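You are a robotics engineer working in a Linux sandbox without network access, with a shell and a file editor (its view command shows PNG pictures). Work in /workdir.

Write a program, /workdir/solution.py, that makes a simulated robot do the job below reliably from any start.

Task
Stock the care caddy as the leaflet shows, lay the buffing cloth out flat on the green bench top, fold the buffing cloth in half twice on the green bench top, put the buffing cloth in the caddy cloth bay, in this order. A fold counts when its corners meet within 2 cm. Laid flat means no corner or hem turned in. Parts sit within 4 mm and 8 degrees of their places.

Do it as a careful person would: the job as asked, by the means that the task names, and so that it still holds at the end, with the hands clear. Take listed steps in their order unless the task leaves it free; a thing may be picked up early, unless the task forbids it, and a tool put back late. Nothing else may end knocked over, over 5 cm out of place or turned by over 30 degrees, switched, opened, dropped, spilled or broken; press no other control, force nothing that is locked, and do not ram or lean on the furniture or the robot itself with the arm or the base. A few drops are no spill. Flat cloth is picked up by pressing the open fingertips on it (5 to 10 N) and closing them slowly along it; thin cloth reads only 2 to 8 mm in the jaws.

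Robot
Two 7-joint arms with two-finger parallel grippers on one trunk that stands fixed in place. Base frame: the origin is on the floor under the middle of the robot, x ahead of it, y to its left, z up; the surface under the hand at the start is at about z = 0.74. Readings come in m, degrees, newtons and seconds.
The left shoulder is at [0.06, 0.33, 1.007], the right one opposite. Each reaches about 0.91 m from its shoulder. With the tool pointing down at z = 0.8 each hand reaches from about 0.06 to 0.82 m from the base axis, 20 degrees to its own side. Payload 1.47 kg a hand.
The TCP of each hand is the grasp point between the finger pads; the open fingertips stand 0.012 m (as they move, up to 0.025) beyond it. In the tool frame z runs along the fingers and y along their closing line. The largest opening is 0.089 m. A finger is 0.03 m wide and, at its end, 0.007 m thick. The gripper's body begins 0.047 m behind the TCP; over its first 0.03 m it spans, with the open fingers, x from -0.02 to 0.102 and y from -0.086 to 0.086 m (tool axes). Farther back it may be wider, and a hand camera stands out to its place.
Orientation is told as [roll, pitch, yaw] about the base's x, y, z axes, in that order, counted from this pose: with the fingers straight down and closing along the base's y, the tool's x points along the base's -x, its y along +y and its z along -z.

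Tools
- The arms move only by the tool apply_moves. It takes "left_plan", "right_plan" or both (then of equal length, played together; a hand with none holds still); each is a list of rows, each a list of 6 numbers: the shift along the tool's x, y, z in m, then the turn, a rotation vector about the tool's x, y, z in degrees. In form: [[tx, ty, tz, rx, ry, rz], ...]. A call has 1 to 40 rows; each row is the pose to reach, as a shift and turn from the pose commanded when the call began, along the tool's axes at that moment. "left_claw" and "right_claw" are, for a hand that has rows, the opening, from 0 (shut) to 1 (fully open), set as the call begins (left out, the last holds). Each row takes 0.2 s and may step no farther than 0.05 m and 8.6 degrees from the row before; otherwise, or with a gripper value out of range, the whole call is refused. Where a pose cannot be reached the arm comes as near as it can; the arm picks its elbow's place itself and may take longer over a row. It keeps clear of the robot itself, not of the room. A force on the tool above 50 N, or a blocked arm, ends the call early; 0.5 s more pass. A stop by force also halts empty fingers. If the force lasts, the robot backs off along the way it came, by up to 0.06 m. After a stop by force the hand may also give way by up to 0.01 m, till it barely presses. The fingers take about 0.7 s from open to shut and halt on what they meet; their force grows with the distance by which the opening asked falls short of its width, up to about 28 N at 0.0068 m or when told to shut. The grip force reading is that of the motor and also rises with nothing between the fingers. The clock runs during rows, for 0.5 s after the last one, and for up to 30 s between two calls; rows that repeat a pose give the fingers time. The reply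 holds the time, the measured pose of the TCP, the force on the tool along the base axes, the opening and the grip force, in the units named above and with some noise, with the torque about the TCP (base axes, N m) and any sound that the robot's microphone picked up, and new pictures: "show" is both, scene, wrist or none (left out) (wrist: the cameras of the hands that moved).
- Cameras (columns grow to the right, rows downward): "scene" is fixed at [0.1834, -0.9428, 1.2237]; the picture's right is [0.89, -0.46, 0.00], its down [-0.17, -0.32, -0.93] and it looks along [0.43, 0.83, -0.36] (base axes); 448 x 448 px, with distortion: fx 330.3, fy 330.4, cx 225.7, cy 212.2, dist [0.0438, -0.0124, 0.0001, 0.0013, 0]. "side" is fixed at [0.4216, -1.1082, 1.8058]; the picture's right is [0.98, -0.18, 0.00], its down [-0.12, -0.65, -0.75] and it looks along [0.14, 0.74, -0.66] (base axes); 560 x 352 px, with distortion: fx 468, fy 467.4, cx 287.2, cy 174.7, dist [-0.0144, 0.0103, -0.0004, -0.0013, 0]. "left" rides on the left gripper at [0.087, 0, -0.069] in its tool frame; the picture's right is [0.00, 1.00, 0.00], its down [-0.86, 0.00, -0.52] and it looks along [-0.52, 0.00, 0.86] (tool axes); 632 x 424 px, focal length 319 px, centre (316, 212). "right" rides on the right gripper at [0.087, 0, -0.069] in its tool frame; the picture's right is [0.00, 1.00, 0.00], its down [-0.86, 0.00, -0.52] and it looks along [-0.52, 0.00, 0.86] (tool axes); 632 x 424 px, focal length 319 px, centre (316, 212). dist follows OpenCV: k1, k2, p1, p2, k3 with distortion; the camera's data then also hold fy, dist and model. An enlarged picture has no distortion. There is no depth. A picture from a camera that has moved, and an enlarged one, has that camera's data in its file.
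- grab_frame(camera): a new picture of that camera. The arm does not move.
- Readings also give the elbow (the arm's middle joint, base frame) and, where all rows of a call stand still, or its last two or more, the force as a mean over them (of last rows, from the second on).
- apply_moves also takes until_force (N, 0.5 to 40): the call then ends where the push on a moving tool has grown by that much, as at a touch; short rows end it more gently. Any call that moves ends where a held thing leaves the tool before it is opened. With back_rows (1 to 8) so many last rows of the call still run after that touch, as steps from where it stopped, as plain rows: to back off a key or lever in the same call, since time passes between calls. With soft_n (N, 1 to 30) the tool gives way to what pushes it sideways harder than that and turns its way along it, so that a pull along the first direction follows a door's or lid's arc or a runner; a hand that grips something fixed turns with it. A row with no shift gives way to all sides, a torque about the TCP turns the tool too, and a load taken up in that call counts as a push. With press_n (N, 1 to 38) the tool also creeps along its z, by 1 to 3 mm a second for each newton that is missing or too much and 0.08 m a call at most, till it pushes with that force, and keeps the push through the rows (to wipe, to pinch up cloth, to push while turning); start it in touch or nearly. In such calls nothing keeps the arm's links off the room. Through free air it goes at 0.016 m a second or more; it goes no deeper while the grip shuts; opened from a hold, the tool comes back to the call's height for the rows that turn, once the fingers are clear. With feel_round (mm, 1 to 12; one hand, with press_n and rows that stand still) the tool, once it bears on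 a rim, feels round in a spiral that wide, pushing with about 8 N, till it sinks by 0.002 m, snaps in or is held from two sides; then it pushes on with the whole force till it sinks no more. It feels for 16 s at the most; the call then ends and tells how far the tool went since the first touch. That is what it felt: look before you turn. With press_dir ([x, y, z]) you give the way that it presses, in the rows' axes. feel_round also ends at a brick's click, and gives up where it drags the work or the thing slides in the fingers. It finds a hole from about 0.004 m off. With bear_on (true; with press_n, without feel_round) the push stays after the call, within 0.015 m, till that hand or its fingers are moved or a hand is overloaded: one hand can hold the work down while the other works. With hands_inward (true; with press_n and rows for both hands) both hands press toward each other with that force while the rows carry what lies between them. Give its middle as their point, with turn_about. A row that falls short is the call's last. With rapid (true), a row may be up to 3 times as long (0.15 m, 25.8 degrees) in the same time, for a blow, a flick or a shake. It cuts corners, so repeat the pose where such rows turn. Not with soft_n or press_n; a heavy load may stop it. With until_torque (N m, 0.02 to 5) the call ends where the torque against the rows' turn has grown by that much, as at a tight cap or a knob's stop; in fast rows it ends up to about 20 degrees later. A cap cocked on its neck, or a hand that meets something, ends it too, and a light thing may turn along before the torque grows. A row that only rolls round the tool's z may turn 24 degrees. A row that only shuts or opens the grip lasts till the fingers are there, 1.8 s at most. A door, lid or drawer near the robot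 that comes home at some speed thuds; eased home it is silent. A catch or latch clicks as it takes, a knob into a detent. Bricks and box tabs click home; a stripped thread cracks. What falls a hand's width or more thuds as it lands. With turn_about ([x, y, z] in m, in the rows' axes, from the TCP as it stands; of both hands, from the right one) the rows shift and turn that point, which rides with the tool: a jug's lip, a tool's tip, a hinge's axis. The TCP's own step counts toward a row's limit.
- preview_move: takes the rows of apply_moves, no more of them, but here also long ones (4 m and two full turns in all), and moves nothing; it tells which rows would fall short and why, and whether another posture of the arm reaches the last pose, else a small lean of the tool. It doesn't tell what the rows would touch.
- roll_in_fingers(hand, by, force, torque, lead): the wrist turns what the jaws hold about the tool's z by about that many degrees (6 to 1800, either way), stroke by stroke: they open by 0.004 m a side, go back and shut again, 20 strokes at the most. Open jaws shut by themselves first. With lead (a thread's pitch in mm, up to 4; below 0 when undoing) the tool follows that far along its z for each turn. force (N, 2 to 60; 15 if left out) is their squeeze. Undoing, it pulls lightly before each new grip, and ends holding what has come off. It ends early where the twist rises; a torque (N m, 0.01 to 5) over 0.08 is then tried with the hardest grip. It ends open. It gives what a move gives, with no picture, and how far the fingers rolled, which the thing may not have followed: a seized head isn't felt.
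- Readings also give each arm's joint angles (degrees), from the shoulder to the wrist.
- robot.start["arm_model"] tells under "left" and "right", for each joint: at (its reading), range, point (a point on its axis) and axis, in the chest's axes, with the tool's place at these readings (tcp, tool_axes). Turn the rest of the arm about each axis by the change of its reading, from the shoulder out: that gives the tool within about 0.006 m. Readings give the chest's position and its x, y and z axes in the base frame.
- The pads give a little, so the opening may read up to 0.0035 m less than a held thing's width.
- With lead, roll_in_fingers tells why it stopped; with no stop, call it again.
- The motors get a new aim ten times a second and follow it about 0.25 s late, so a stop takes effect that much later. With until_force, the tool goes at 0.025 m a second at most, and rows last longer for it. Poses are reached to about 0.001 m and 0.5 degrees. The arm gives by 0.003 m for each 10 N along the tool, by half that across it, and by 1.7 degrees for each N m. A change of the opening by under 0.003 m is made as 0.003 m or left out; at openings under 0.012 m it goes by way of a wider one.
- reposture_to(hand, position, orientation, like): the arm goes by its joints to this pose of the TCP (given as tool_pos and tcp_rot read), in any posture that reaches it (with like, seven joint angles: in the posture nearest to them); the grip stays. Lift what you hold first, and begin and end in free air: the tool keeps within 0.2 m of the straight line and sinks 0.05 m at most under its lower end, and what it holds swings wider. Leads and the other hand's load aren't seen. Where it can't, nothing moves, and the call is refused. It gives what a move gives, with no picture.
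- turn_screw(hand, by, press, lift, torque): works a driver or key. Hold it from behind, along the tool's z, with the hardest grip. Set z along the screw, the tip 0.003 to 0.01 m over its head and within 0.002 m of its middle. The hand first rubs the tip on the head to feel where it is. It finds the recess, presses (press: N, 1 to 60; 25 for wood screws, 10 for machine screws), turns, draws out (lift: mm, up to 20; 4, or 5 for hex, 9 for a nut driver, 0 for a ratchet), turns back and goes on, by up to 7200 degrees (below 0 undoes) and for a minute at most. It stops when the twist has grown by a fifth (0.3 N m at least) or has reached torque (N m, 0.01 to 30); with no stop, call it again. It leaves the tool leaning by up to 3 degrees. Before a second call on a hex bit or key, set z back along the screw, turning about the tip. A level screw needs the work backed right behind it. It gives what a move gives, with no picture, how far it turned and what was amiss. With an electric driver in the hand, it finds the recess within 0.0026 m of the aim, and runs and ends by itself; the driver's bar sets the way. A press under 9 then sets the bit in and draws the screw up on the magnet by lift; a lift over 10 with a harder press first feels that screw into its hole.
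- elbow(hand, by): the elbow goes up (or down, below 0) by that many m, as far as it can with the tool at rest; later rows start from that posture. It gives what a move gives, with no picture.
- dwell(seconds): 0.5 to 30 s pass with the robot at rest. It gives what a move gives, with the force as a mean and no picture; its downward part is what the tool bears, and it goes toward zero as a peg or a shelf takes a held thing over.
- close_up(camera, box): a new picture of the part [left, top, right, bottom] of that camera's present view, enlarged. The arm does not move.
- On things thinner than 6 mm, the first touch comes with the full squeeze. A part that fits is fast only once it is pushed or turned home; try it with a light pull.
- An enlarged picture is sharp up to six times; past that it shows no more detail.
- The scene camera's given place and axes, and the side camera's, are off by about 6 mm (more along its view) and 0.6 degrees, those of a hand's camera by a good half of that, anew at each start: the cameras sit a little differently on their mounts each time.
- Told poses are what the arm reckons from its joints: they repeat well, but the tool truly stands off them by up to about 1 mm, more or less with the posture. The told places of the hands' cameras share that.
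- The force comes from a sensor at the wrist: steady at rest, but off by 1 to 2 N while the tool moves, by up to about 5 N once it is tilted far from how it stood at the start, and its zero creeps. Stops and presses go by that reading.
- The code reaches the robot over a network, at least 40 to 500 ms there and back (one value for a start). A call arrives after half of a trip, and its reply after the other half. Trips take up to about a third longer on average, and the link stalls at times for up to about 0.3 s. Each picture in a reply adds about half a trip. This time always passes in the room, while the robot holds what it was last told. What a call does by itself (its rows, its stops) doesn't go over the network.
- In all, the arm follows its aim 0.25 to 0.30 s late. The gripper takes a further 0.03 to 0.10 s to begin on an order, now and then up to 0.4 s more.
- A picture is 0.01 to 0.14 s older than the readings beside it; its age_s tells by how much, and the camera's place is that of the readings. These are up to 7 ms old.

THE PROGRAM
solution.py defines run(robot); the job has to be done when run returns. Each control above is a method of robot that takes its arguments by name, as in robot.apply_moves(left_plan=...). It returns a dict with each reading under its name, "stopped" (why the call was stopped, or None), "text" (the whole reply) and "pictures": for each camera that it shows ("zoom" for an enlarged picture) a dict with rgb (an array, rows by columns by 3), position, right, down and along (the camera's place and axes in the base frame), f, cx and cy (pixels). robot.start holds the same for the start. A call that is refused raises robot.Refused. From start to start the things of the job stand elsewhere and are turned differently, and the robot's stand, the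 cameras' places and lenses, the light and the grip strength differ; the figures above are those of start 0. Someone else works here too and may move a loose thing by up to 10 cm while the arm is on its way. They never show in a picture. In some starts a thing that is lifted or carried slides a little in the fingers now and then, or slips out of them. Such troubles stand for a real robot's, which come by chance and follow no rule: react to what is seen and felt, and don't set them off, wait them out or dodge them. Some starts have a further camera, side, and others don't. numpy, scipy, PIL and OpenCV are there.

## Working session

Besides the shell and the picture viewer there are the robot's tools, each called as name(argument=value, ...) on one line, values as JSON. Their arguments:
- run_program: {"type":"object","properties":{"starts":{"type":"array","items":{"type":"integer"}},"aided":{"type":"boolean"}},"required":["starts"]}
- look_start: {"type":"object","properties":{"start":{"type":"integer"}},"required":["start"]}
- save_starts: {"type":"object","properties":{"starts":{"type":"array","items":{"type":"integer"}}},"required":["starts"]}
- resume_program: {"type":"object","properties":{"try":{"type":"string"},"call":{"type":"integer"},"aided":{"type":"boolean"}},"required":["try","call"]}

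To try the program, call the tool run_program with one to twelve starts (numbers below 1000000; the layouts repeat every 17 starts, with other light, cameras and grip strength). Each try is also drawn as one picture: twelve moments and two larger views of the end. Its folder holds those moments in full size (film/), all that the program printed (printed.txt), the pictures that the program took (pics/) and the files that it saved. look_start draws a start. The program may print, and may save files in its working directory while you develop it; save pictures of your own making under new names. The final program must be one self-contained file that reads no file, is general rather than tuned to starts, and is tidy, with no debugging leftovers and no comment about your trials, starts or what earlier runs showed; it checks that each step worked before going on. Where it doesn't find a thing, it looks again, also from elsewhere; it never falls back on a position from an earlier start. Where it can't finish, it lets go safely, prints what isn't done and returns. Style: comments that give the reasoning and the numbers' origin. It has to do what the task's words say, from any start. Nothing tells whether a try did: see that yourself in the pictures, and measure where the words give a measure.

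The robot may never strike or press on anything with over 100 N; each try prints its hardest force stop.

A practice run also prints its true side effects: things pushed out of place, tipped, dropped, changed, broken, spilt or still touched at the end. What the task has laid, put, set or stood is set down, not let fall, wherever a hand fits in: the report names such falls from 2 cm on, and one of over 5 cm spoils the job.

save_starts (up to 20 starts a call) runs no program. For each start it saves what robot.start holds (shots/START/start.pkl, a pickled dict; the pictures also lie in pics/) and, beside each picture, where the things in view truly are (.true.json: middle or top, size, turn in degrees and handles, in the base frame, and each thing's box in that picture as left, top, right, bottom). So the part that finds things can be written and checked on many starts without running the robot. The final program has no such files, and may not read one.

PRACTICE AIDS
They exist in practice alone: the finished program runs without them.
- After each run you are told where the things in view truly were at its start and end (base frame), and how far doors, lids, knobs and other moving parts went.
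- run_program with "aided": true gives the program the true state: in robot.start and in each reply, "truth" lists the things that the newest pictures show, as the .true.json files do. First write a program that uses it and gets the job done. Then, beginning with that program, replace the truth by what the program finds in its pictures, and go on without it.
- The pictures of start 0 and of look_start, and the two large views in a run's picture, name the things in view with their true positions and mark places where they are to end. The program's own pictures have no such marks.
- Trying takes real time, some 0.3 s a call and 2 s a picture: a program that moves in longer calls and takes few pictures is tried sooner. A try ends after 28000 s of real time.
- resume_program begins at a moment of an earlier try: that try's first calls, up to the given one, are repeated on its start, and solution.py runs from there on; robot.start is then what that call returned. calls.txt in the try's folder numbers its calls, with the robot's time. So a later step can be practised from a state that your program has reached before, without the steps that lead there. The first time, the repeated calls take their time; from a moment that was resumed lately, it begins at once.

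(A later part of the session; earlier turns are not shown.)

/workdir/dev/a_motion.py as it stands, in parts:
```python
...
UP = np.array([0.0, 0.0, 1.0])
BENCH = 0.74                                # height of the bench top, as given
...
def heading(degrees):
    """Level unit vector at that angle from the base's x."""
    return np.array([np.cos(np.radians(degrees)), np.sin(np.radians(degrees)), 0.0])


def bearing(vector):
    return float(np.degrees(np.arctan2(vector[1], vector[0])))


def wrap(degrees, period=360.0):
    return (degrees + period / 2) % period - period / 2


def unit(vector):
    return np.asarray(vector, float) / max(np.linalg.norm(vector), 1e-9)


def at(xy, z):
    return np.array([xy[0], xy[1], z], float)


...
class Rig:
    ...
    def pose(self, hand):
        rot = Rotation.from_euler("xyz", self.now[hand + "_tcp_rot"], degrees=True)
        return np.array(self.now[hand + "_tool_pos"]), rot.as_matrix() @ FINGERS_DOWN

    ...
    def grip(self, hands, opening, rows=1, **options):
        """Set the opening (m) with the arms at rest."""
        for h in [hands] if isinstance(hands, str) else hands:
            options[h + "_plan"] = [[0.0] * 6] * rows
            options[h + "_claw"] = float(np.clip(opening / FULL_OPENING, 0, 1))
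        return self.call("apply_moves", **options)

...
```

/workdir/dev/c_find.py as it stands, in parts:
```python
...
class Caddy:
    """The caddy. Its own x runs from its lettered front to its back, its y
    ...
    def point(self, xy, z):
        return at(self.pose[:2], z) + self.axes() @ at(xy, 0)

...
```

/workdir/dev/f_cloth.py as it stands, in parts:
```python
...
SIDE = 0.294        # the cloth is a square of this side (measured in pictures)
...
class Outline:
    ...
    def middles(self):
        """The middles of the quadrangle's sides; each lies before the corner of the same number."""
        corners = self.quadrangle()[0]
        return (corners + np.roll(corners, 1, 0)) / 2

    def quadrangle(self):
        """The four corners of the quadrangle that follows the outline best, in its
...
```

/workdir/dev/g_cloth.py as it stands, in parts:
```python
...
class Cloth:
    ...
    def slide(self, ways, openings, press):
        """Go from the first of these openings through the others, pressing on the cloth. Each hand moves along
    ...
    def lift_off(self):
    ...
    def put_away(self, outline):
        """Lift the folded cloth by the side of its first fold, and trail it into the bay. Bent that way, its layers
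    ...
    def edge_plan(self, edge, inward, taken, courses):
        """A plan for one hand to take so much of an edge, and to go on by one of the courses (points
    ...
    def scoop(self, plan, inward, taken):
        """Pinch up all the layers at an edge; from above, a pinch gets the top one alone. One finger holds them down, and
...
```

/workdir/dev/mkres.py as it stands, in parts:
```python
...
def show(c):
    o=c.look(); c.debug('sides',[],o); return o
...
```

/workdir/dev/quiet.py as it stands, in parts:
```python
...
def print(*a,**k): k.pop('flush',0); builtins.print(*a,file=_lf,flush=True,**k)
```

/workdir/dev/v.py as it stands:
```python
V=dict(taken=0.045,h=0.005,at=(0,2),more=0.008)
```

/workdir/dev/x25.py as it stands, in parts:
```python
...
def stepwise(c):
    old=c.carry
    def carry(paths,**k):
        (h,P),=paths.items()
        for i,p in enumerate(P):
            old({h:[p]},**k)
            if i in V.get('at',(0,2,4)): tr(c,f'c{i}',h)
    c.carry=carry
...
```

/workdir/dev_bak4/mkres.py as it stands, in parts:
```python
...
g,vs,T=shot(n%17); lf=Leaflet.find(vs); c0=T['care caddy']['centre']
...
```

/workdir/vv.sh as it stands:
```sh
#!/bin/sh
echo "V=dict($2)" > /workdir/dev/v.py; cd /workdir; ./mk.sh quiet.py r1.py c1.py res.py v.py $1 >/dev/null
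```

resume_program(try="060_start2", call=255, aided=true)

```text
start 2: the program ran to its end; ended at 469 s after 38 calls; force stops 0; side effects: none; picture: runs/073_start2/film.png
truly, at the start (base frame, m): guitar polish bottle middle [0.354, -0.129, 0.796], turned 0.0 degrees; lemon oil bottle middle [0.486, 0.029, 0.789], turned -49.0 degrees; fret paste tin middle [0.429, -0.204, 0.753], turned -172.0 degrees; string cleaner stick middle [0.405, -0.314, 0.78], turned -56.0 degrees; fret eraser middle [0.359, 0.0, 0.754], turned -66.0 degrees; dusting brush middle [0.546, 0.051, 0.79], turned -124.0 degrees; buffing cloth middle [0.515, 0.221, 0.758], its own corners [[0.478, 0.229, 0.741], [0.504, 0.122, 0.741], [0.451, 0.195, 0.745], [0.596, 0.329, 0.741]], 23% lying open; green bench top top [0.727, 0.035, 0.74], turned 90.0 degrees; caddy cloth bay top [0.582, -0.136, 0.746], turned 90.0 degrees; care caddy middle [0.582, -0.202, 0.757], turned -90.0 degrees
truly, at the end (base frame, m): guitar polish bottle middle [0.648, -0.329, 0.804], turned 0.0 degrees; lemon oil bottle middle [0.648, -0.261, 0.797], turned 10.0 degrees; fret paste tin middle [0.581, -0.33, 0.775], turned -13.0 degrees; string cleaner stick middle [0.586, -0.261, 0.788], turned 34.0 degrees; fret eraser middle [0.516, -0.329, 0.774], turned -90.0 degrees; dusting brush middle [0.523, -0.26, 0.798], turned -84.0 degrees; buffing cloth middle [0.606, -0.113, 0.76], its own corners [[0.564, -0.125, 0.749], [0.528, -0.064, 0.753], [0.725, -0.055, 0.743], [0.537, -0.015, 0.741]], 41% lying open; green bench top top [0.727, 0.035, 0.74], turned 90.0 degrees; caddy cloth bay top [0.582, -0.136, 0.746], turned 90.0 degrees; care caddy middle [0.582, -0.202, 0.757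], turned -90.0 degrees
```

```bash
cd /workdir; ./vv.sh "x25.py" "taken=0.045,h=0.005,at=(0,2),more=0.008"
```

```text
(no output)
```

resume_program(try="060_start2", call=255, aided=true)

```text
start 2: the program ran to its end; ended at 468 s after 38 calls; force stops 0; side effects: none; picture: runs/074_start2/film.png
truly, at the start (base frame, m): guitar polish bottle middle [0.354, -0.129, 0.796], turned 0.0 degrees; lemon oil bottle middle [0.486, 0.029, 0.789], turned -49.0 degrees; fret paste tin middle [0.429, -0.204, 0.753], turned -172.0 degrees; string cleaner stick middle [0.405, -0.314, 0.78], turned -56.0 degrees; fret eraser middle [0.359, 0.0, 0.754], turned -66.0 degrees; dusting brush middle [0.546, 0.051, 0.79], turned -124.0 degrees; buffing cloth middle [0.515, 0.221, 0.758], its own corners [[0.478, 0.229, 0.741], [0.504, 0.122, 0.741], [0.451, 0.195, 0.745], [0.596, 0.329, 0.741]], 23% lying open; green bench top top [0.727, 0.035, 0.74], turned 90.0 degrees; caddy cloth bay top [0.582, -0.136, 0.746], turned 90.0 degrees; care caddy middle [0.582, -0.202, 0.757], turned -90.0 degrees
truly, at the end (base frame, m): guitar polish bottle middle [0.648, -0.329, 0.804], turned 0.0 degrees; lemon oil bottle middle [0.648, -0.261, 0.797], turned 10.0 degrees; fret paste tin middle [0.581, -0.33, 0.775], turned -13.0 degrees; string cleaner stick middle [0.586, -0.261, 0.788], turned 34.0 degrees; fret eraser middle [0.516, -0.329, 0.774], turned -90.0 degrees; dusting brush middle [0.523, -0.26, 0.798], turned -84.0 degrees; buffing cloth middle [0.589, -0.139, 0.763], its own corners [[0.514, -0.06, 0.759], [0.533, -0.063, 0.759], [0.615, -0.099, 0.747], [0.528, -0.071, 0.747]], 25% lying open; green bench top top [0.727, 0.035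, 0.74], turned 90.0 degrees; caddy cloth bay top [0.582, -0.136, 0.746], turned 90.0 degrees; care caddy middle [0.582, -0.202, 0.757], turned -90.0 degrees
```

```bash
cd /workdir; S=280x210 python3 dev/rows.py 073 074
```

```text
073 {'taken': 0.06, 'beside': -0.02, 'at': (0, 2), 'more': 0.015}
#5 t=416 LOOK folds=2 open=0.26 whole=True sides [148, 147, 151, 156] stray 7 mid [588, 252] truth [[659, 327, 746], [654, 319, 747], [658, 319, 741], [661, 321, 745]] 0.27 0.76 apart 9
left 46.43723055096954 135.00000000000014
#10 t=433 scoop l[634, 302, 743] yaw137 ln1 sw-35 F[-0.3, 0.4, 8.3] w40.4
#17 t=440 scoop l[621, 289, 744] yaw136 ln0 sw-34 F[1.1, 1.7, 9.0] w3.2
c0 [[28, 26, -10], [5, 11, -4], [44, 53, -52], [32, 26, -13]] 75 0.0032
c2 [[-78, 73, -177], [3, 2, -11], [48, 135, -208], [-114, 196, -222]] 310 0.0029
#27 t=456 scoop l[541, -94, 758] yaw225 ln0 sw-55 F[-0.1, 0.3, 0.2] w2.9
#31 t=459 scoop l[531, -85, 751] yaw225 ln0 sw-55 F[-0.1, 0.2, 0.3] w32.4
#38 t=468 LOOK folds=2 open=0.39 whole=True sides [154, 239, 327, 118] stray 70 mid [608, -99] truth [[564, -125, 749], [528, -64, 753], [725, -55, 743], [537, -15, 741]] 0.41 0.803 apart 197

074 {'taken': 0.045, 'h': 0.005, 'at': (0, 2), 'more': 0.008}
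#5 t=416 LOOK folds=2 open=0.26 whole=True sides [148, 147, 151, 156] stray 7 mid [589, 252] truth [[659, 327, 746], [654, 319, 747], [658, 319, 741], [661, 321, 745]] 0.27 0.76 apart 9
left 46.44095553243474 135.00000000000014
#10 t=432 scoop l[646, 317, 740] yaw136 ln5 sw-34 F[-1.3, 1.0, 8.0] w54.0
#17 t=439 scoop l[629, 299, 743] yaw136 ln10 sw-33 F[0.2, 1.0, 9.6] w3.6
c0 [[3, 1, 8], [6, 0, 12], [38, 41, -47], [8, 1, 1]] 79 0.0036
c2 [[-2, 5, 7], [0, 8, 11], [-48, 100, -210], [4, 6, 1]] 244 0.0036
#27 t=455 scoop l[535, -88, 758] yaw225 ln0 sw-54 F[-0.2, 0.2, 0.3] w3.6
#31 t=459 scoop l[525, -79, 751] yaw225 ln0 sw-53 F[0.0, 0.2, 0.4] w32.4
#38 t=468 LOOK folds=2 open=0.23 whole=True sides [125, 137, 137, 202] stray 31 mid [587, -128] truth [[514, -60, 759], [533, -63, 759], [615, -99, 747], [528, -71, 747]] 0.25 0.815 apart 109
```

View /workdir/v/a.png

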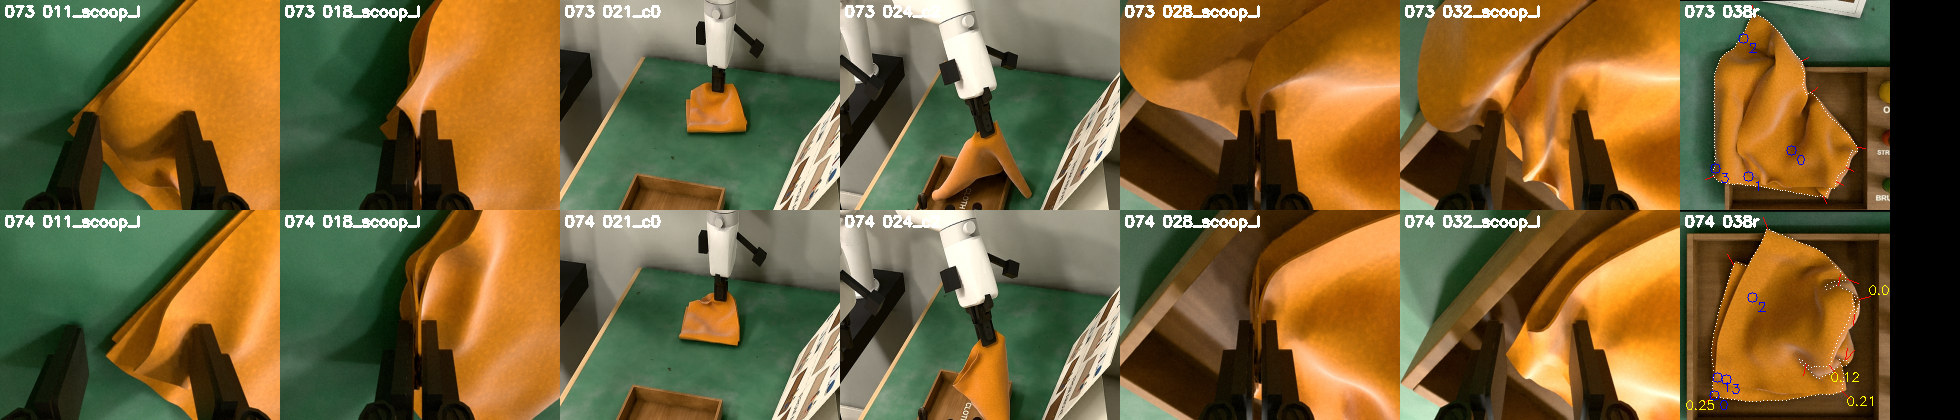

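```bash
cd /workdir; cat >> dev/x25.py <<'E'
def spine2(c,b,g):
    print(V); c.folds=2; stepwise(c); b.check_caddy=lambda:None; o=show(c); t=np.mean(g.truth['buffing cloth']['own_corners'],0)
    c.spine=heading(90*np.sign(o.centre[1]-t[1])); c.put_away(o); show(c)
E
python3 dev/mkres.py 068/5@320=spine2 060/2@255=spine2; ./vv.sh "x25.py" "taken3=0.02,least=0.0018,at=(0,2,4)"
```

```text
[(517.4, 'spine2'), (412.3, 'spine2')]
```

resume_program(try="060_start2", call=255, aided=true)

```text
start 2: the program ran to its end; ended at 466 s after 37 calls; force stops 0; side effects: none; picture: runs/075_start2/film.png
truly, at the start (base frame, m): guitar polish bottle middle [0.354, -0.129, 0.796], turned 0.0 degrees; lemon oil bottle middle [0.486, 0.029, 0.789], turned -49.0 degrees; fret paste tin middle [0.429, -0.204, 0.753], turned -172.0 degrees; string cleaner stick middle [0.405, -0.314, 0.78], turned -56.0 degrees; fret eraser middle [0.359, 0.0, 0.754], turned -66.0 degrees; dusting brush middle [0.546, 0.051, 0.79], turned -124.0 degrees; buffing cloth middle [0.515, 0.221, 0.758], its own corners [[0.478, 0.229, 0.741], [0.504, 0.122, 0.741], [0.451, 0.195, 0.745], [0.596, 0.329, 0.741]], 23% lying open; green bench top top [0.727, 0.035, 0.74], turned 90.0 degrees; caddy cloth bay top [0.582, -0.136, 0.746], turned 90.0 degrees; care caddy middle [0.582, -0.202, 0.757], turned -90.0 degrees
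truly, at the end (base frame, m): guitar polish bottle middle [0.648, -0.329, 0.804], turned 0.0 degrees; lemon oil bottle middle [0.648, -0.261, 0.797], turned 10.0 degrees; fret paste tin middle [0.581, -0.33, 0.775], turned -13.0 degrees; string cleaner stick middle [0.586, -0.261, 0.788], turned 34.0 degrees; fret eraser middle [0.516, -0.329, 0.774], turned -90.0 degrees; dusting brush middle [0.523, -0.26, 0.798], turned -84.0 degrees; buffing cloth middle [0.567, -0.142, 0.76], its own corners [[0.594, -0.049, 0.749], [0.599, -0.065, 0.751], [0.609, -0.071, 0.747], [0.604, -0.064, 0.748]], 23% lying open; green bench top top [0.727, 0.035, 0.74], turned 90.0 degrees; caddy cloth bay top [0.582, -0.136, 0.746], turned 90.0 degrees; care caddy middle [0.582, -0.202, 0.757], turned -90.0 degrees
```

resume_program(try="068_start5", call=320, aided=true)

```text
start 5: the program ran to its end; ended at 559 s after 37 calls; force stops 0; side effects: none; picture: runs/076_start5/film.png
truly, at the start (base frame, m): guitar polish bottle middle [0.313, -0.271, 0.796], turned -43.0 degrees; lemon oil bottle middle [0.381, -0.307, 0.789], turned 110.0 degrees; fret paste tin middle [0.362, -0.105, 0.753], turned -145.0 degrees; string cleaner stick middle [0.324, -0.195, 0.78], turned -144.0 degrees; fret eraser middle [0.461, 0.058, 0.754], turned -138.0 degrees; dusting brush middle [0.373, -0.033, 0.79], turned -64.0 degrees; buffing cloth middle [0.484, 0.199, 0.76], its own corners [[0.437, 0.175, 0.741], [0.488, 0.11, 0.741], [0.421, 0.15, 0.763], [0.538, 0.288, 0.744]], 21% lying open; green bench top top [0.677, 0.085, 0.74], turned 90.0 degrees; caddy cloth bay top [0.532, -0.086, 0.746], turned 90.0 degrees; care caddy middle [0.532, -0.152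, 0.757], turned -90.0 degrees; care kit leaflet middle [0.835, -0.106, 0.873], turned -90.0 degrees
truly, at the end (base frame, m): guitar polish bottle middle [0.599, -0.28, 0.804], turned -39.0 degrees; lemon oil bottle middle [0.598, -0.212, 0.797], turned 179.0 degrees; fret paste tin middle [0.531, -0.28, 0.775], turned -55.0 degrees; string cleaner stick middle [0.535, -0.212, 0.788], turned -144.0 degrees; fret eraser middle [0.465, -0.277, 0.774], turned -90.0 degrees; dusting brush middle [0.473, -0.209, 0.798], turned -104.0 degrees; buffing cloth middle [0.533, -0.126, 0.776], its own corners [[0.52, -0.023, 0.747], [0.526, -0.163, 0.747], [0.521, -0.179, 0.749], [0.447, -0.027, 0.748]], 22% lying open; green bench top top [0.677, 0.085, 0.74], turned 90.0 degrees; caddy cloth bay top [0.532, -0.086, 0.746], turned 90.0 degrees; care caddy middle [0.532, -0.152, 0.757], turned -90.0 degrees; care kit leaflet middle [0.835, -0.106, 0.873], turned -90.0 degrees
```

```bash
cd /workdir; S=280x210 python3 dev/rows.py 075 076
```

```text
075 {'taken3': 0.02, 'least': 0.0018, 'at': (0, 2, 4)}
#5 t=416 LOOK folds=2 open=0.26 whole=True sides [148, 147, 151, 156] stray 7 mid [588, 252] truth [[659, 327, 746], [654, 319, 747], [658, 319, 741], [661, 321, 745]] 0.27 0.76 apart 9
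#6 t=425 away [590, 177, 740] [9]
#16 t=438 scoop l[592, 196, 745] yaw178 ln2 sw-30 F[-0.2, -1.2, 5.5] w6.7
c0 [[58, 115, -52], [55, 100, -51], [58, 108, -57], [61, 109, -54]] 15 0.0024
c2 [[4, 28, -161], [5, 13, -144], [21, 3, -170], [13, 18, -166]] 32 0.0024
c4 [[10, 116, -38], [2, 104, -44], [27, 88, -48], [22, 96, -47]] 34 0.0024
#27 t=452 laid l[590, -193, 764] yaw180 ln10 sw-36 F[-0.1, 0.5, 1.0] w2.4
#37 t=466 LOOK folds=2 open=0.21 whole=True sides [138, 123, 142, 138] stray 20 mid [564, -138] truth [[594, -49, 749], [599, -65, 751], [609, -71, 747], [604, -64, 748]] 0.23 0.786 apart 27

076 {'taken3': 0.02, 'least': 0.0018, 'at': (0, 2, 4)}
#5 t=521 LOOK folds=2 open=0.25 whole=True sides [149, 146, 147, 149] stray 4 mid [493, 125] truth [[564, 57, 743], [567, 57, 741], [560, 54, 753], [564, 51, 750]] 0.25 0.756 apart 14
#5 t=521 away [493, 199, 740] [0]
#14 t=535 scoop r[494, 181, 746] yaw181 ln2 sw-4 F[-0.6, 1.2, 4.9] w5.5
c0 [[71, -108, -53], [74, -108, -55], [70, -109, -43], [71, -114, -46]] 13 0.0007
c2 [[-12, 137, -191], [-3, -2, -182], [12, -13, -157], [-107, 135, -163]] 190 0.0005
   ! 22 stopped in row 1 (right hand): the held thing left the tool; the commanded pose is now the measured one
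c4 [[-12, 39, -49], [-6, -101, -49], [-11, -117, -47], [-85, 35, -48]] 169 0.0
#26 t=548 laid r[532, -27, 760] yaw180 ln0 sw-1 F[-0.5, -0.3, 0.4] w0.0
#37 t=559 LOOK folds=2 open=0.17 whole=False sides [75, 208, 164, 146] stray 25 mid [526, -126] truth [[520, -23, 747], [526, -163, 747], [521, -179, 749], [447, -27, 748]] 0.22 0.831 apart 169
```

View /workdir/v/a.png

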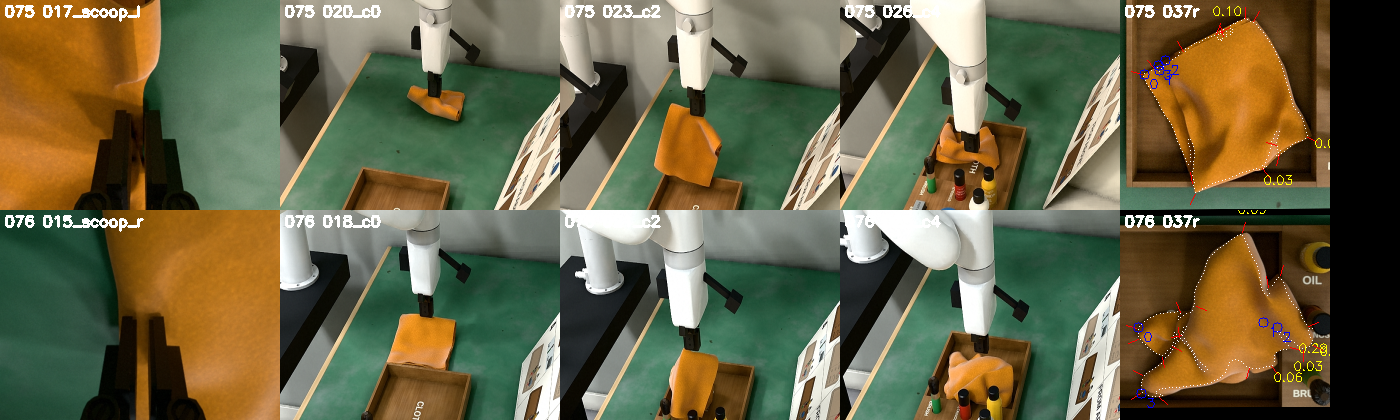

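```bash
cd /workdir; cat >> dev/x25.py <<'E'
def comb(c,b,g):
    print(V); c.folds=2; stepwise(c); o=show(c); q=o.quadrangle()[0]; m=o.middles(); t=np.mean(g.truth['buffing cloth']['own_corners'],0)
    sp=heading(90*np.sign(o.centre[1]-t[1])) if V.get('side','S')=='S' else heading(180)
    i=np.argmax(m@sp); edge,out=at(m[i],BENCH),unit(np.cross(q[i]-q[i-1],UP)); taken=V.get('taken',0.055); caddy=b.caddy
    bay=caddy.point(Caddy.BAY,Caddy.BAY_FLOOR); L=SIDE/2-taken; way=heading(np.degrees(caddy.pose[2])-90); rim=at(bay-Caddy.BAY_HALF*way,Caddy.TOP); end=bay+(SIDE/4-taken)*way
    lap=V.get('lap',0.015)
    pts=[edge-(taken+0.02)*out+0.06*UP,edge-(taken+0.06)*out+(L+0.045)*UP,rim-0.05*way+(L-lap)*UP,rim+0.04*way+(L-lap)*UP,rim+(L+0.003)*(0.8*way+0.6*UP),end-0.015*way+0.045*UP,end+0.012*UP,end+0.01*way+0.004*UP]
    plan=c.edge_plan(edge,-out,taken,[(pts,wrap(bearing(way)-bearing(out)))]); (h,P),=plan[0].items()
    if c.scoop(plan,-out,taken):
        c.spot=bay; c.carry({h:P[2:-1]})
        g.grip(h,0,rows=4,press_n=3); c.slide({h:way},np.linspace(0.005,taken,4),3); c.debug('scoop',[h]); c.lift_off()
    show(c)
E
python3 dev/mkres.py 068/5@320=comb 060/2@255=comb; ./vv.sh "x25.py" "taken=0.055,at=(2,3,4)"
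```

```text
[(517.4, 'comb'), (412.3, 'comb')]
```

resume_program(try="060_start2", call=255, aided=true)

```text
start 2: the program ran to its end; ended at 466 s after 39 calls; force stops 0; side effects: none; picture: runs/077_start2/film.png
truly, at the start (base frame, m): guitar polish bottle middle [0.354, -0.129, 0.796], turned 0.0 degrees; lemon oil bottle middle [0.486, 0.029, 0.789], turned -49.0 degrees; fret paste tin middle [0.429, -0.204, 0.753], turned -172.0 degrees; string cleaner stick middle [0.405, -0.314, 0.78], turned -56.0 degrees; fret eraser middle [0.359, 0.0, 0.754], turned -66.0 degrees; dusting brush middle [0.546, 0.051, 0.79], turned -124.0 degrees; buffing cloth middle [0.515, 0.221, 0.758], its own corners [[0.478, 0.229, 0.741], [0.504, 0.122, 0.741], [0.451, 0.195, 0.745], [0.596, 0.329, 0.741]], 23% lying open; green bench top top [0.727, 0.035, 0.74], turned 90.0 degrees; caddy cloth bay top [0.582, -0.136, 0.746], turned 90.0 degrees; care caddy middle [0.582, -0.202, 0.757], turned -90.0 degrees
truly, at the end (base frame, m): guitar polish bottle middle [0.648, -0.329, 0.804], turned 0.0 degrees; lemon oil bottle middle [0.648, -0.261, 0.797], turned 10.0 degrees; fret paste tin middle [0.581, -0.33, 0.775], turned -13.0 degrees; string cleaner stick middle [0.586, -0.261, 0.788], turned 34.0 degrees; fret eraser middle [0.516, -0.329, 0.774], turned -90.0 degrees; dusting brush middle [0.523, -0.26, 0.798], turned -84.0 degrees; buffing cloth middle [0.563, 0.254, 0.745], its own corners [[0.584, 0.353, 0.744], [0.59, 0.343, 0.746], [0.587, 0.347, 0.741], [0.589, 0.349, 0.743]], 26% lying open; green bench top top [0.727, 0.035, 0.74], turned 90.0 degrees; caddy cloth bay top [0.582, -0.136, 0.746], turned 90.0 degrees
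```

resume_program(try="068_start5", call=320, aided=true)

```text
start 5: the program ran to its end; ended at 526 s after 6 calls; force stops 0; side effects: none; picture: runs/078_start5/film.png
truly, at the start (base frame, m): guitar polish bottle middle [0.313, -0.271, 0.796], turned -43.0 degrees; lemon oil bottle middle [0.381, -0.307, 0.789], turned 110.0 degrees; fret paste tin middle [0.362, -0.105, 0.753], turned -145.0 degrees; string cleaner stick middle [0.324, -0.195, 0.78], turned -144.0 degrees; fret eraser middle [0.461, 0.058, 0.754], turned -138.0 degrees; dusting brush middle [0.373, -0.033, 0.79], turned -64.0 degrees; buffing cloth middle [0.484, 0.199, 0.76], its own corners [[0.437, 0.175, 0.741], [0.488, 0.11, 0.741], [0.421, 0.15, 0.763], [0.538, 0.288, 0.744]], 21% lying open; green bench top top [0.677, 0.085, 0.74], turned 90.0 degrees; caddy cloth bay top [0.532, -0.086, 0.746], turned 90.0 degrees; care caddy middle [0.532, -0.152, 0.757], turned -90.0 degrees; care kit leaflet middle [0.835, -0.106, 0.873], turned -90.0 degrees
truly, at the end (base frame, m): guitar polish bottle middle [0.599, -0.28, 0.804], turned -39.0 degrees; lemon oil bottle middle [0.598, -0.212, 0.797], turned 179.0 degrees; fret paste tin middle [0.531, -0.28, 0.775], turned -55.0 degrees; string cleaner stick middle [0.535, -0.212, 0.788], turned -144.0 degrees; fret eraser middle [0.465, -0.277, 0.774], turned -90.0 degrees; dusting brush middle [0.473, -0.209, 0.798], turned -104.0 degrees; buffing cloth middle [0.494, 0.123, 0.745], its own corners [[0.564, 0.057, 0.743], [0.567, 0.057, 0.741], [0.56, 0.054, 0.753], [0.564, 0.051, 0.75]], 25% lying open; green bench top top [0.677, 0.085, 0.74], turned 90.0 degrees; caddy cloth bay top [0.532, -0.086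, 0.746], turned 90.0 degrees; care caddy middle [0.532, -0.152, 0.757], turned -90.0 degrees
```

```bash
cd /workdir; S=280x210 python3 dev/rows.py 077 078
```

```text
077 {'taken': 0.055, 'at': (2, 3, 4)}
#5 t=416 LOOK folds=2 open=0.26 whole=True sides [148, 147, 151, 156] stray 7 mid [588, 252] truth [[659, 327, 746], [654, 319, 747], [658, 319, 741], [661, 321, 745]] 0.27 0.76 apart 9
#16 t=435 scoop l[592, 232, 743] yaw178 ln2 sw-30 F[-0.5, -0.8, 5.2] w12.7
#20 t=441 scoop l[592, 233, 743] yaw199 ln2 sw-33 F[-1.1, 0.2, 5.1] w12.4
#24 t=446 scoop l[592, 232, 743] yaw159 ln2 sw-26 F[-0.7, 1.0, 4.7] w11.2
#28 t=452 scoop l[591, 233, 743] yaw214 ln2 sw-34 F[-0.4, 1.2, 5.0] w10.8
#39 t=466 LOOK folds=2 open=0.26 whole=True sides [149, 146, 148, 152] stray 5 mid [560, 254] truth [[584, 353, 744], [590, 343, 746], [587, 347, 741], [589, 349, 743]] 0.26 0.763 apart 12

078 {'taken': 0.055, 'at': (2, 3, 4)}
#5 t=521 LOOK folds=2 open=0.25 whole=True sides [149, 146, 147, 149] stray 4 mid [493, 125] truth [[564, 57, 743], [567, 57, 741], [560, 54, 753], [564, 51, 750]] 0.25 0.756 apart 14
Traceback (most recent call last):
  File "solution.py", line 2518, in run
    try: globals()[fn](c,b,g)
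         ~~~~~~~~~~~~~^^^^^^^
  File "solution.py", line 2586, in comb
    plan=c.edge_plan(edge,-out,taken,[(pts,wrap(bearing(way)-bearing(out)))]); (h,P),=plan[0].items()
                                                                                      ~~~~^^^
TypeError: 'NoneType' object is not subscriptable
```

View /workdir/v/a.png

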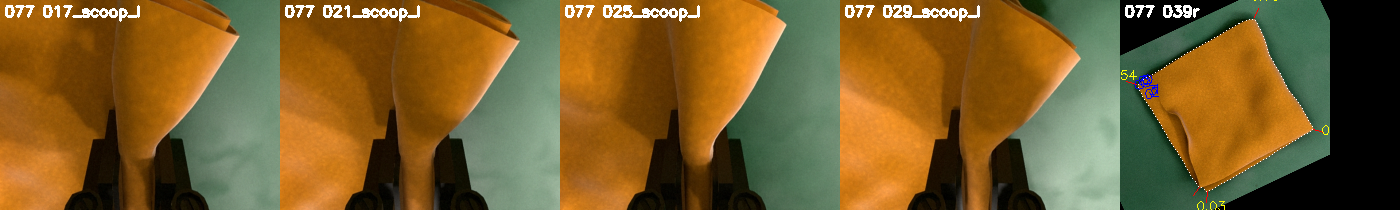

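```bash
cd /workdir; sed -i 's/^def comb(c,b,g):/def comb(c,b,g):\n    c.PROPPED=V.get("propped",0.02)/' dev/x25.py; ./vv.sh "x25.py" "taken=0.055,at=(2,3,4)"
```

```text
(no output)
```

resume_program(try="060_start2", call=255, aided=true)

```text
start 2: the program ran to its end; ended at 466 s after 40 calls; force stops 0; side effects: none; picture: runs/079_start2/film.png
truly, at the start (base frame, m): guitar polish bottle middle [0.354, -0.129, 0.796], turned 0.0 degrees; lemon oil bottle middle [0.486, 0.029, 0.789], turned -49.0 degrees; fret paste tin middle [0.429, -0.204, 0.753], turned -172.0 degrees; string cleaner stick middle [0.405, -0.314, 0.78], turned -56.0 degrees; fret eraser middle [0.359, 0.0, 0.754], turned -66.0 degrees; dusting brush middle [0.546, 0.051, 0.79], turned -124.0 degrees; buffing cloth middle [0.515, 0.221, 0.758], its own corners [[0.478, 0.229, 0.741], [0.504, 0.122, 0.741], [0.451, 0.195, 0.745], [0.596, 0.329, 0.741]], 23% lying open; green bench top top [0.727, 0.035, 0.74], turned 90.0 degrees; caddy cloth bay top [0.582, -0.136, 0.746], turned 90.0 degrees; care caddy middle [0.582, -0.202, 0.757], turned -90.0 degrees
truly, at the end (base frame, m): guitar polish bottle middle [0.648, -0.329, 0.804], turned 0.0 degrees; lemon oil bottle middle [0.648, -0.261, 0.797], turned 10.0 degrees; fret paste tin middle [0.581, -0.33, 0.775], turned -13.0 degrees; string cleaner stick middle [0.586, -0.261, 0.788], turned 34.0 degrees; fret eraser middle [0.516, -0.329, 0.774], turned -90.0 degrees; dusting brush middle [0.523, -0.26, 0.798], turned -84.0 degrees; buffing cloth middle [0.582, -0.137, 0.752], its own corners [[0.657, -0.075, 0.752], [0.655, -0.086, 0.753], [0.654, -0.072, 0.747], [0.656, -0.074, 0.75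]], 25% lying open; green bench top top [0.727, 0.035, 0.74], turned 90.0 degrees; caddy cloth bay top [0.582, -0.136, 0.746], turned 90.0 degrees; care caddy middle [0.582, -0.202, 0.757], turned -90.0 degrees
```

```bash
cd /workdir; ./vv.sh "x25.py" "taken=0.055,at=(2,3,4),side='A'"
```

```text
(no output)
```

resume_program(try="068_start5", call=320, aided=true)

```text
start 5: the program ran to its end; ended at 570 s after 40 calls; force stops 0; side effects: none; picture: runs/080_start5/film.png
truly, at the start (base frame, m): guitar polish bottle middle [0.313, -0.271, 0.796], turned -43.0 degrees; lemon oil bottle middle [0.381, -0.307, 0.789], turned 110.0 degrees; fret paste tin middle [0.362, -0.105, 0.753], turned -145.0 degrees; string cleaner stick middle [0.324, -0.195, 0.78], turned -144.0 degrees; fret eraser middle [0.461, 0.058, 0.754], turned -138.0 degrees; dusting brush middle [0.373, -0.033, 0.79], turned -64.0 degrees; buffing cloth middle [0.484, 0.199, 0.76], its own corners [[0.437, 0.175, 0.741], [0.488, 0.11, 0.741], [0.421, 0.15, 0.763], [0.538, 0.288, 0.744]], 21% lying open; green bench top top [0.677, 0.085, 0.74], turned 90.0 degrees; caddy cloth bay top [0.532, -0.086, 0.746], turned 90.0 degrees; care caddy middle [0.532, -0.152, 0.757], turned -90.0 degrees; care kit leaflet middle [0.835, -0.106, 0.873], turned -90.0 degrees
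truly, at the end (base frame, m): guitar polish bottle middle [0.599, -0.28, 0.804], turned -39.0 degrees; lemon oil bottle middle [0.598, -0.212, 0.797], turned 179.0 degrees; fret paste tin middle [0.531, -0.28, 0.775], turned -55.0 degrees; string cleaner stick middle [0.536, -0.211, 0.788], turned -145.0 degrees; fret eraser middle [0.465, -0.277, 0.774], turned -90.0 degrees; dusting brush middle [0.473, -0.209, 0.798], turned -104.0 degrees; buffing cloth middle [0.53, -0.087, 0.753], its own corners [[0.605, -0.03, 0.747], [0.598, -0.026, 0.748], [0.602, -0.03, 0.759], [0.605, -0.026, 0.756]], 23% lying open; green bench top top [0.677, 0.085, 0.74], turned 90.0 degrees; caddy cloth bay top [0.532, -0.086, 0.746], turned 90.0 degrees; care caddy middle [0.532, -0.152, 0.757], turned -90.0 degrees; care kit leaflet middle [0.835, -0.106, 0.873], turned -90.0 degrees
```

```bash
cd /workdir; S=320x240 python3 dev/rows.py 079 080
```

```text
079 {'taken': 0.055, 'at': (2, 3, 4)}
#5 t=416 LOOK folds=2 open=0.26 whole=True sides [148, 147, 151, 156] stray 7 mid [589, 252] truth [[659, 327, 746], [654, 319, 747], [658, 319, 741], [661, 321, 745]] 0.27 0.76 apart 9
#16 t=436 scoop l[594, 232, 743] yaw178 ln2 sw-30 F[-0.1, -1.0, 4.9] w11.2
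c2 [[68, 24, -99], [65, 25, -85], [57, 8, -110], [54, 17, -106]] 31 0.0103
c3 [[73, 58, -79], [69, 50, -72], [70, 59, -87], [72, 59, -81]] 18 0.0103
c4 [[73, 43, -82], [69, 34, -78], [71, 46, -84], [74, 43, -83]] 14 0.0103
   ! 32 left hand out of reach, approached as far as the arm can: row 1 (row 1: the arm is stretched; short by 0.006 m and 0.0 degrees)
#32 t=455 scoop l[582, -171, 755] yaw180 ln0 sw-34 F[-0.3, 0.2, 0.6] w55.6
#40 t=466 LOOK folds=2 open=0.22 whole=True sides [140, 11960, 10410, 1555] stray 11814 mid [579, -135] truth [[657, -75, 752], [655, -86, 753], [654, -72, 747], [656, -74, 750]] 0.25 0.769 apart 15

080 {'taken': 0.055, 'at': (2, 3, 4), 'side': 'A'}
#5 t=521 LOOK folds=2 open=0.25 whole=True sides [149, 146, 147, 149] stray 4 mid [493, 125] truth [[564, 57, 743], [567, 57, 741], [560, 54, 753], [564, 51, 750]] 0.25 0.756 apart 14
#16 t=542 scoop l[476, 123, 744] yaw90 ln2 sw-33 F[-1.6, 0.6, 5.6] w8.0
c2 [[56, -24, -97], [57, -27, -102], [70, 5, -85], [69, 6, -99]] 38 0.0048
c3 [[71, 53, -79], [62, 59, -82], [72, 49, -69], [70, 60, -75]] 19 0.0048
c4 [[72, 35, -84], [65, 41, -84], [71, 30, -78], [71, 40, -83]] 14 0.0048
#32 t=558 scoop l[531, -130, 751] yaw180 ln0 sw-56 F[-0.2, -0.1, -0.3] w54.7
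#40 t=569 LOOK folds=2 open=0.21 whole=True sides [124, 126, 133, 156] stray 18 mid [528, -82] truth [[605, -30, 747], [598, -26, 748], [602, -30, 759], [605, -26, 756]] 0.23 0.776 apart 12
```

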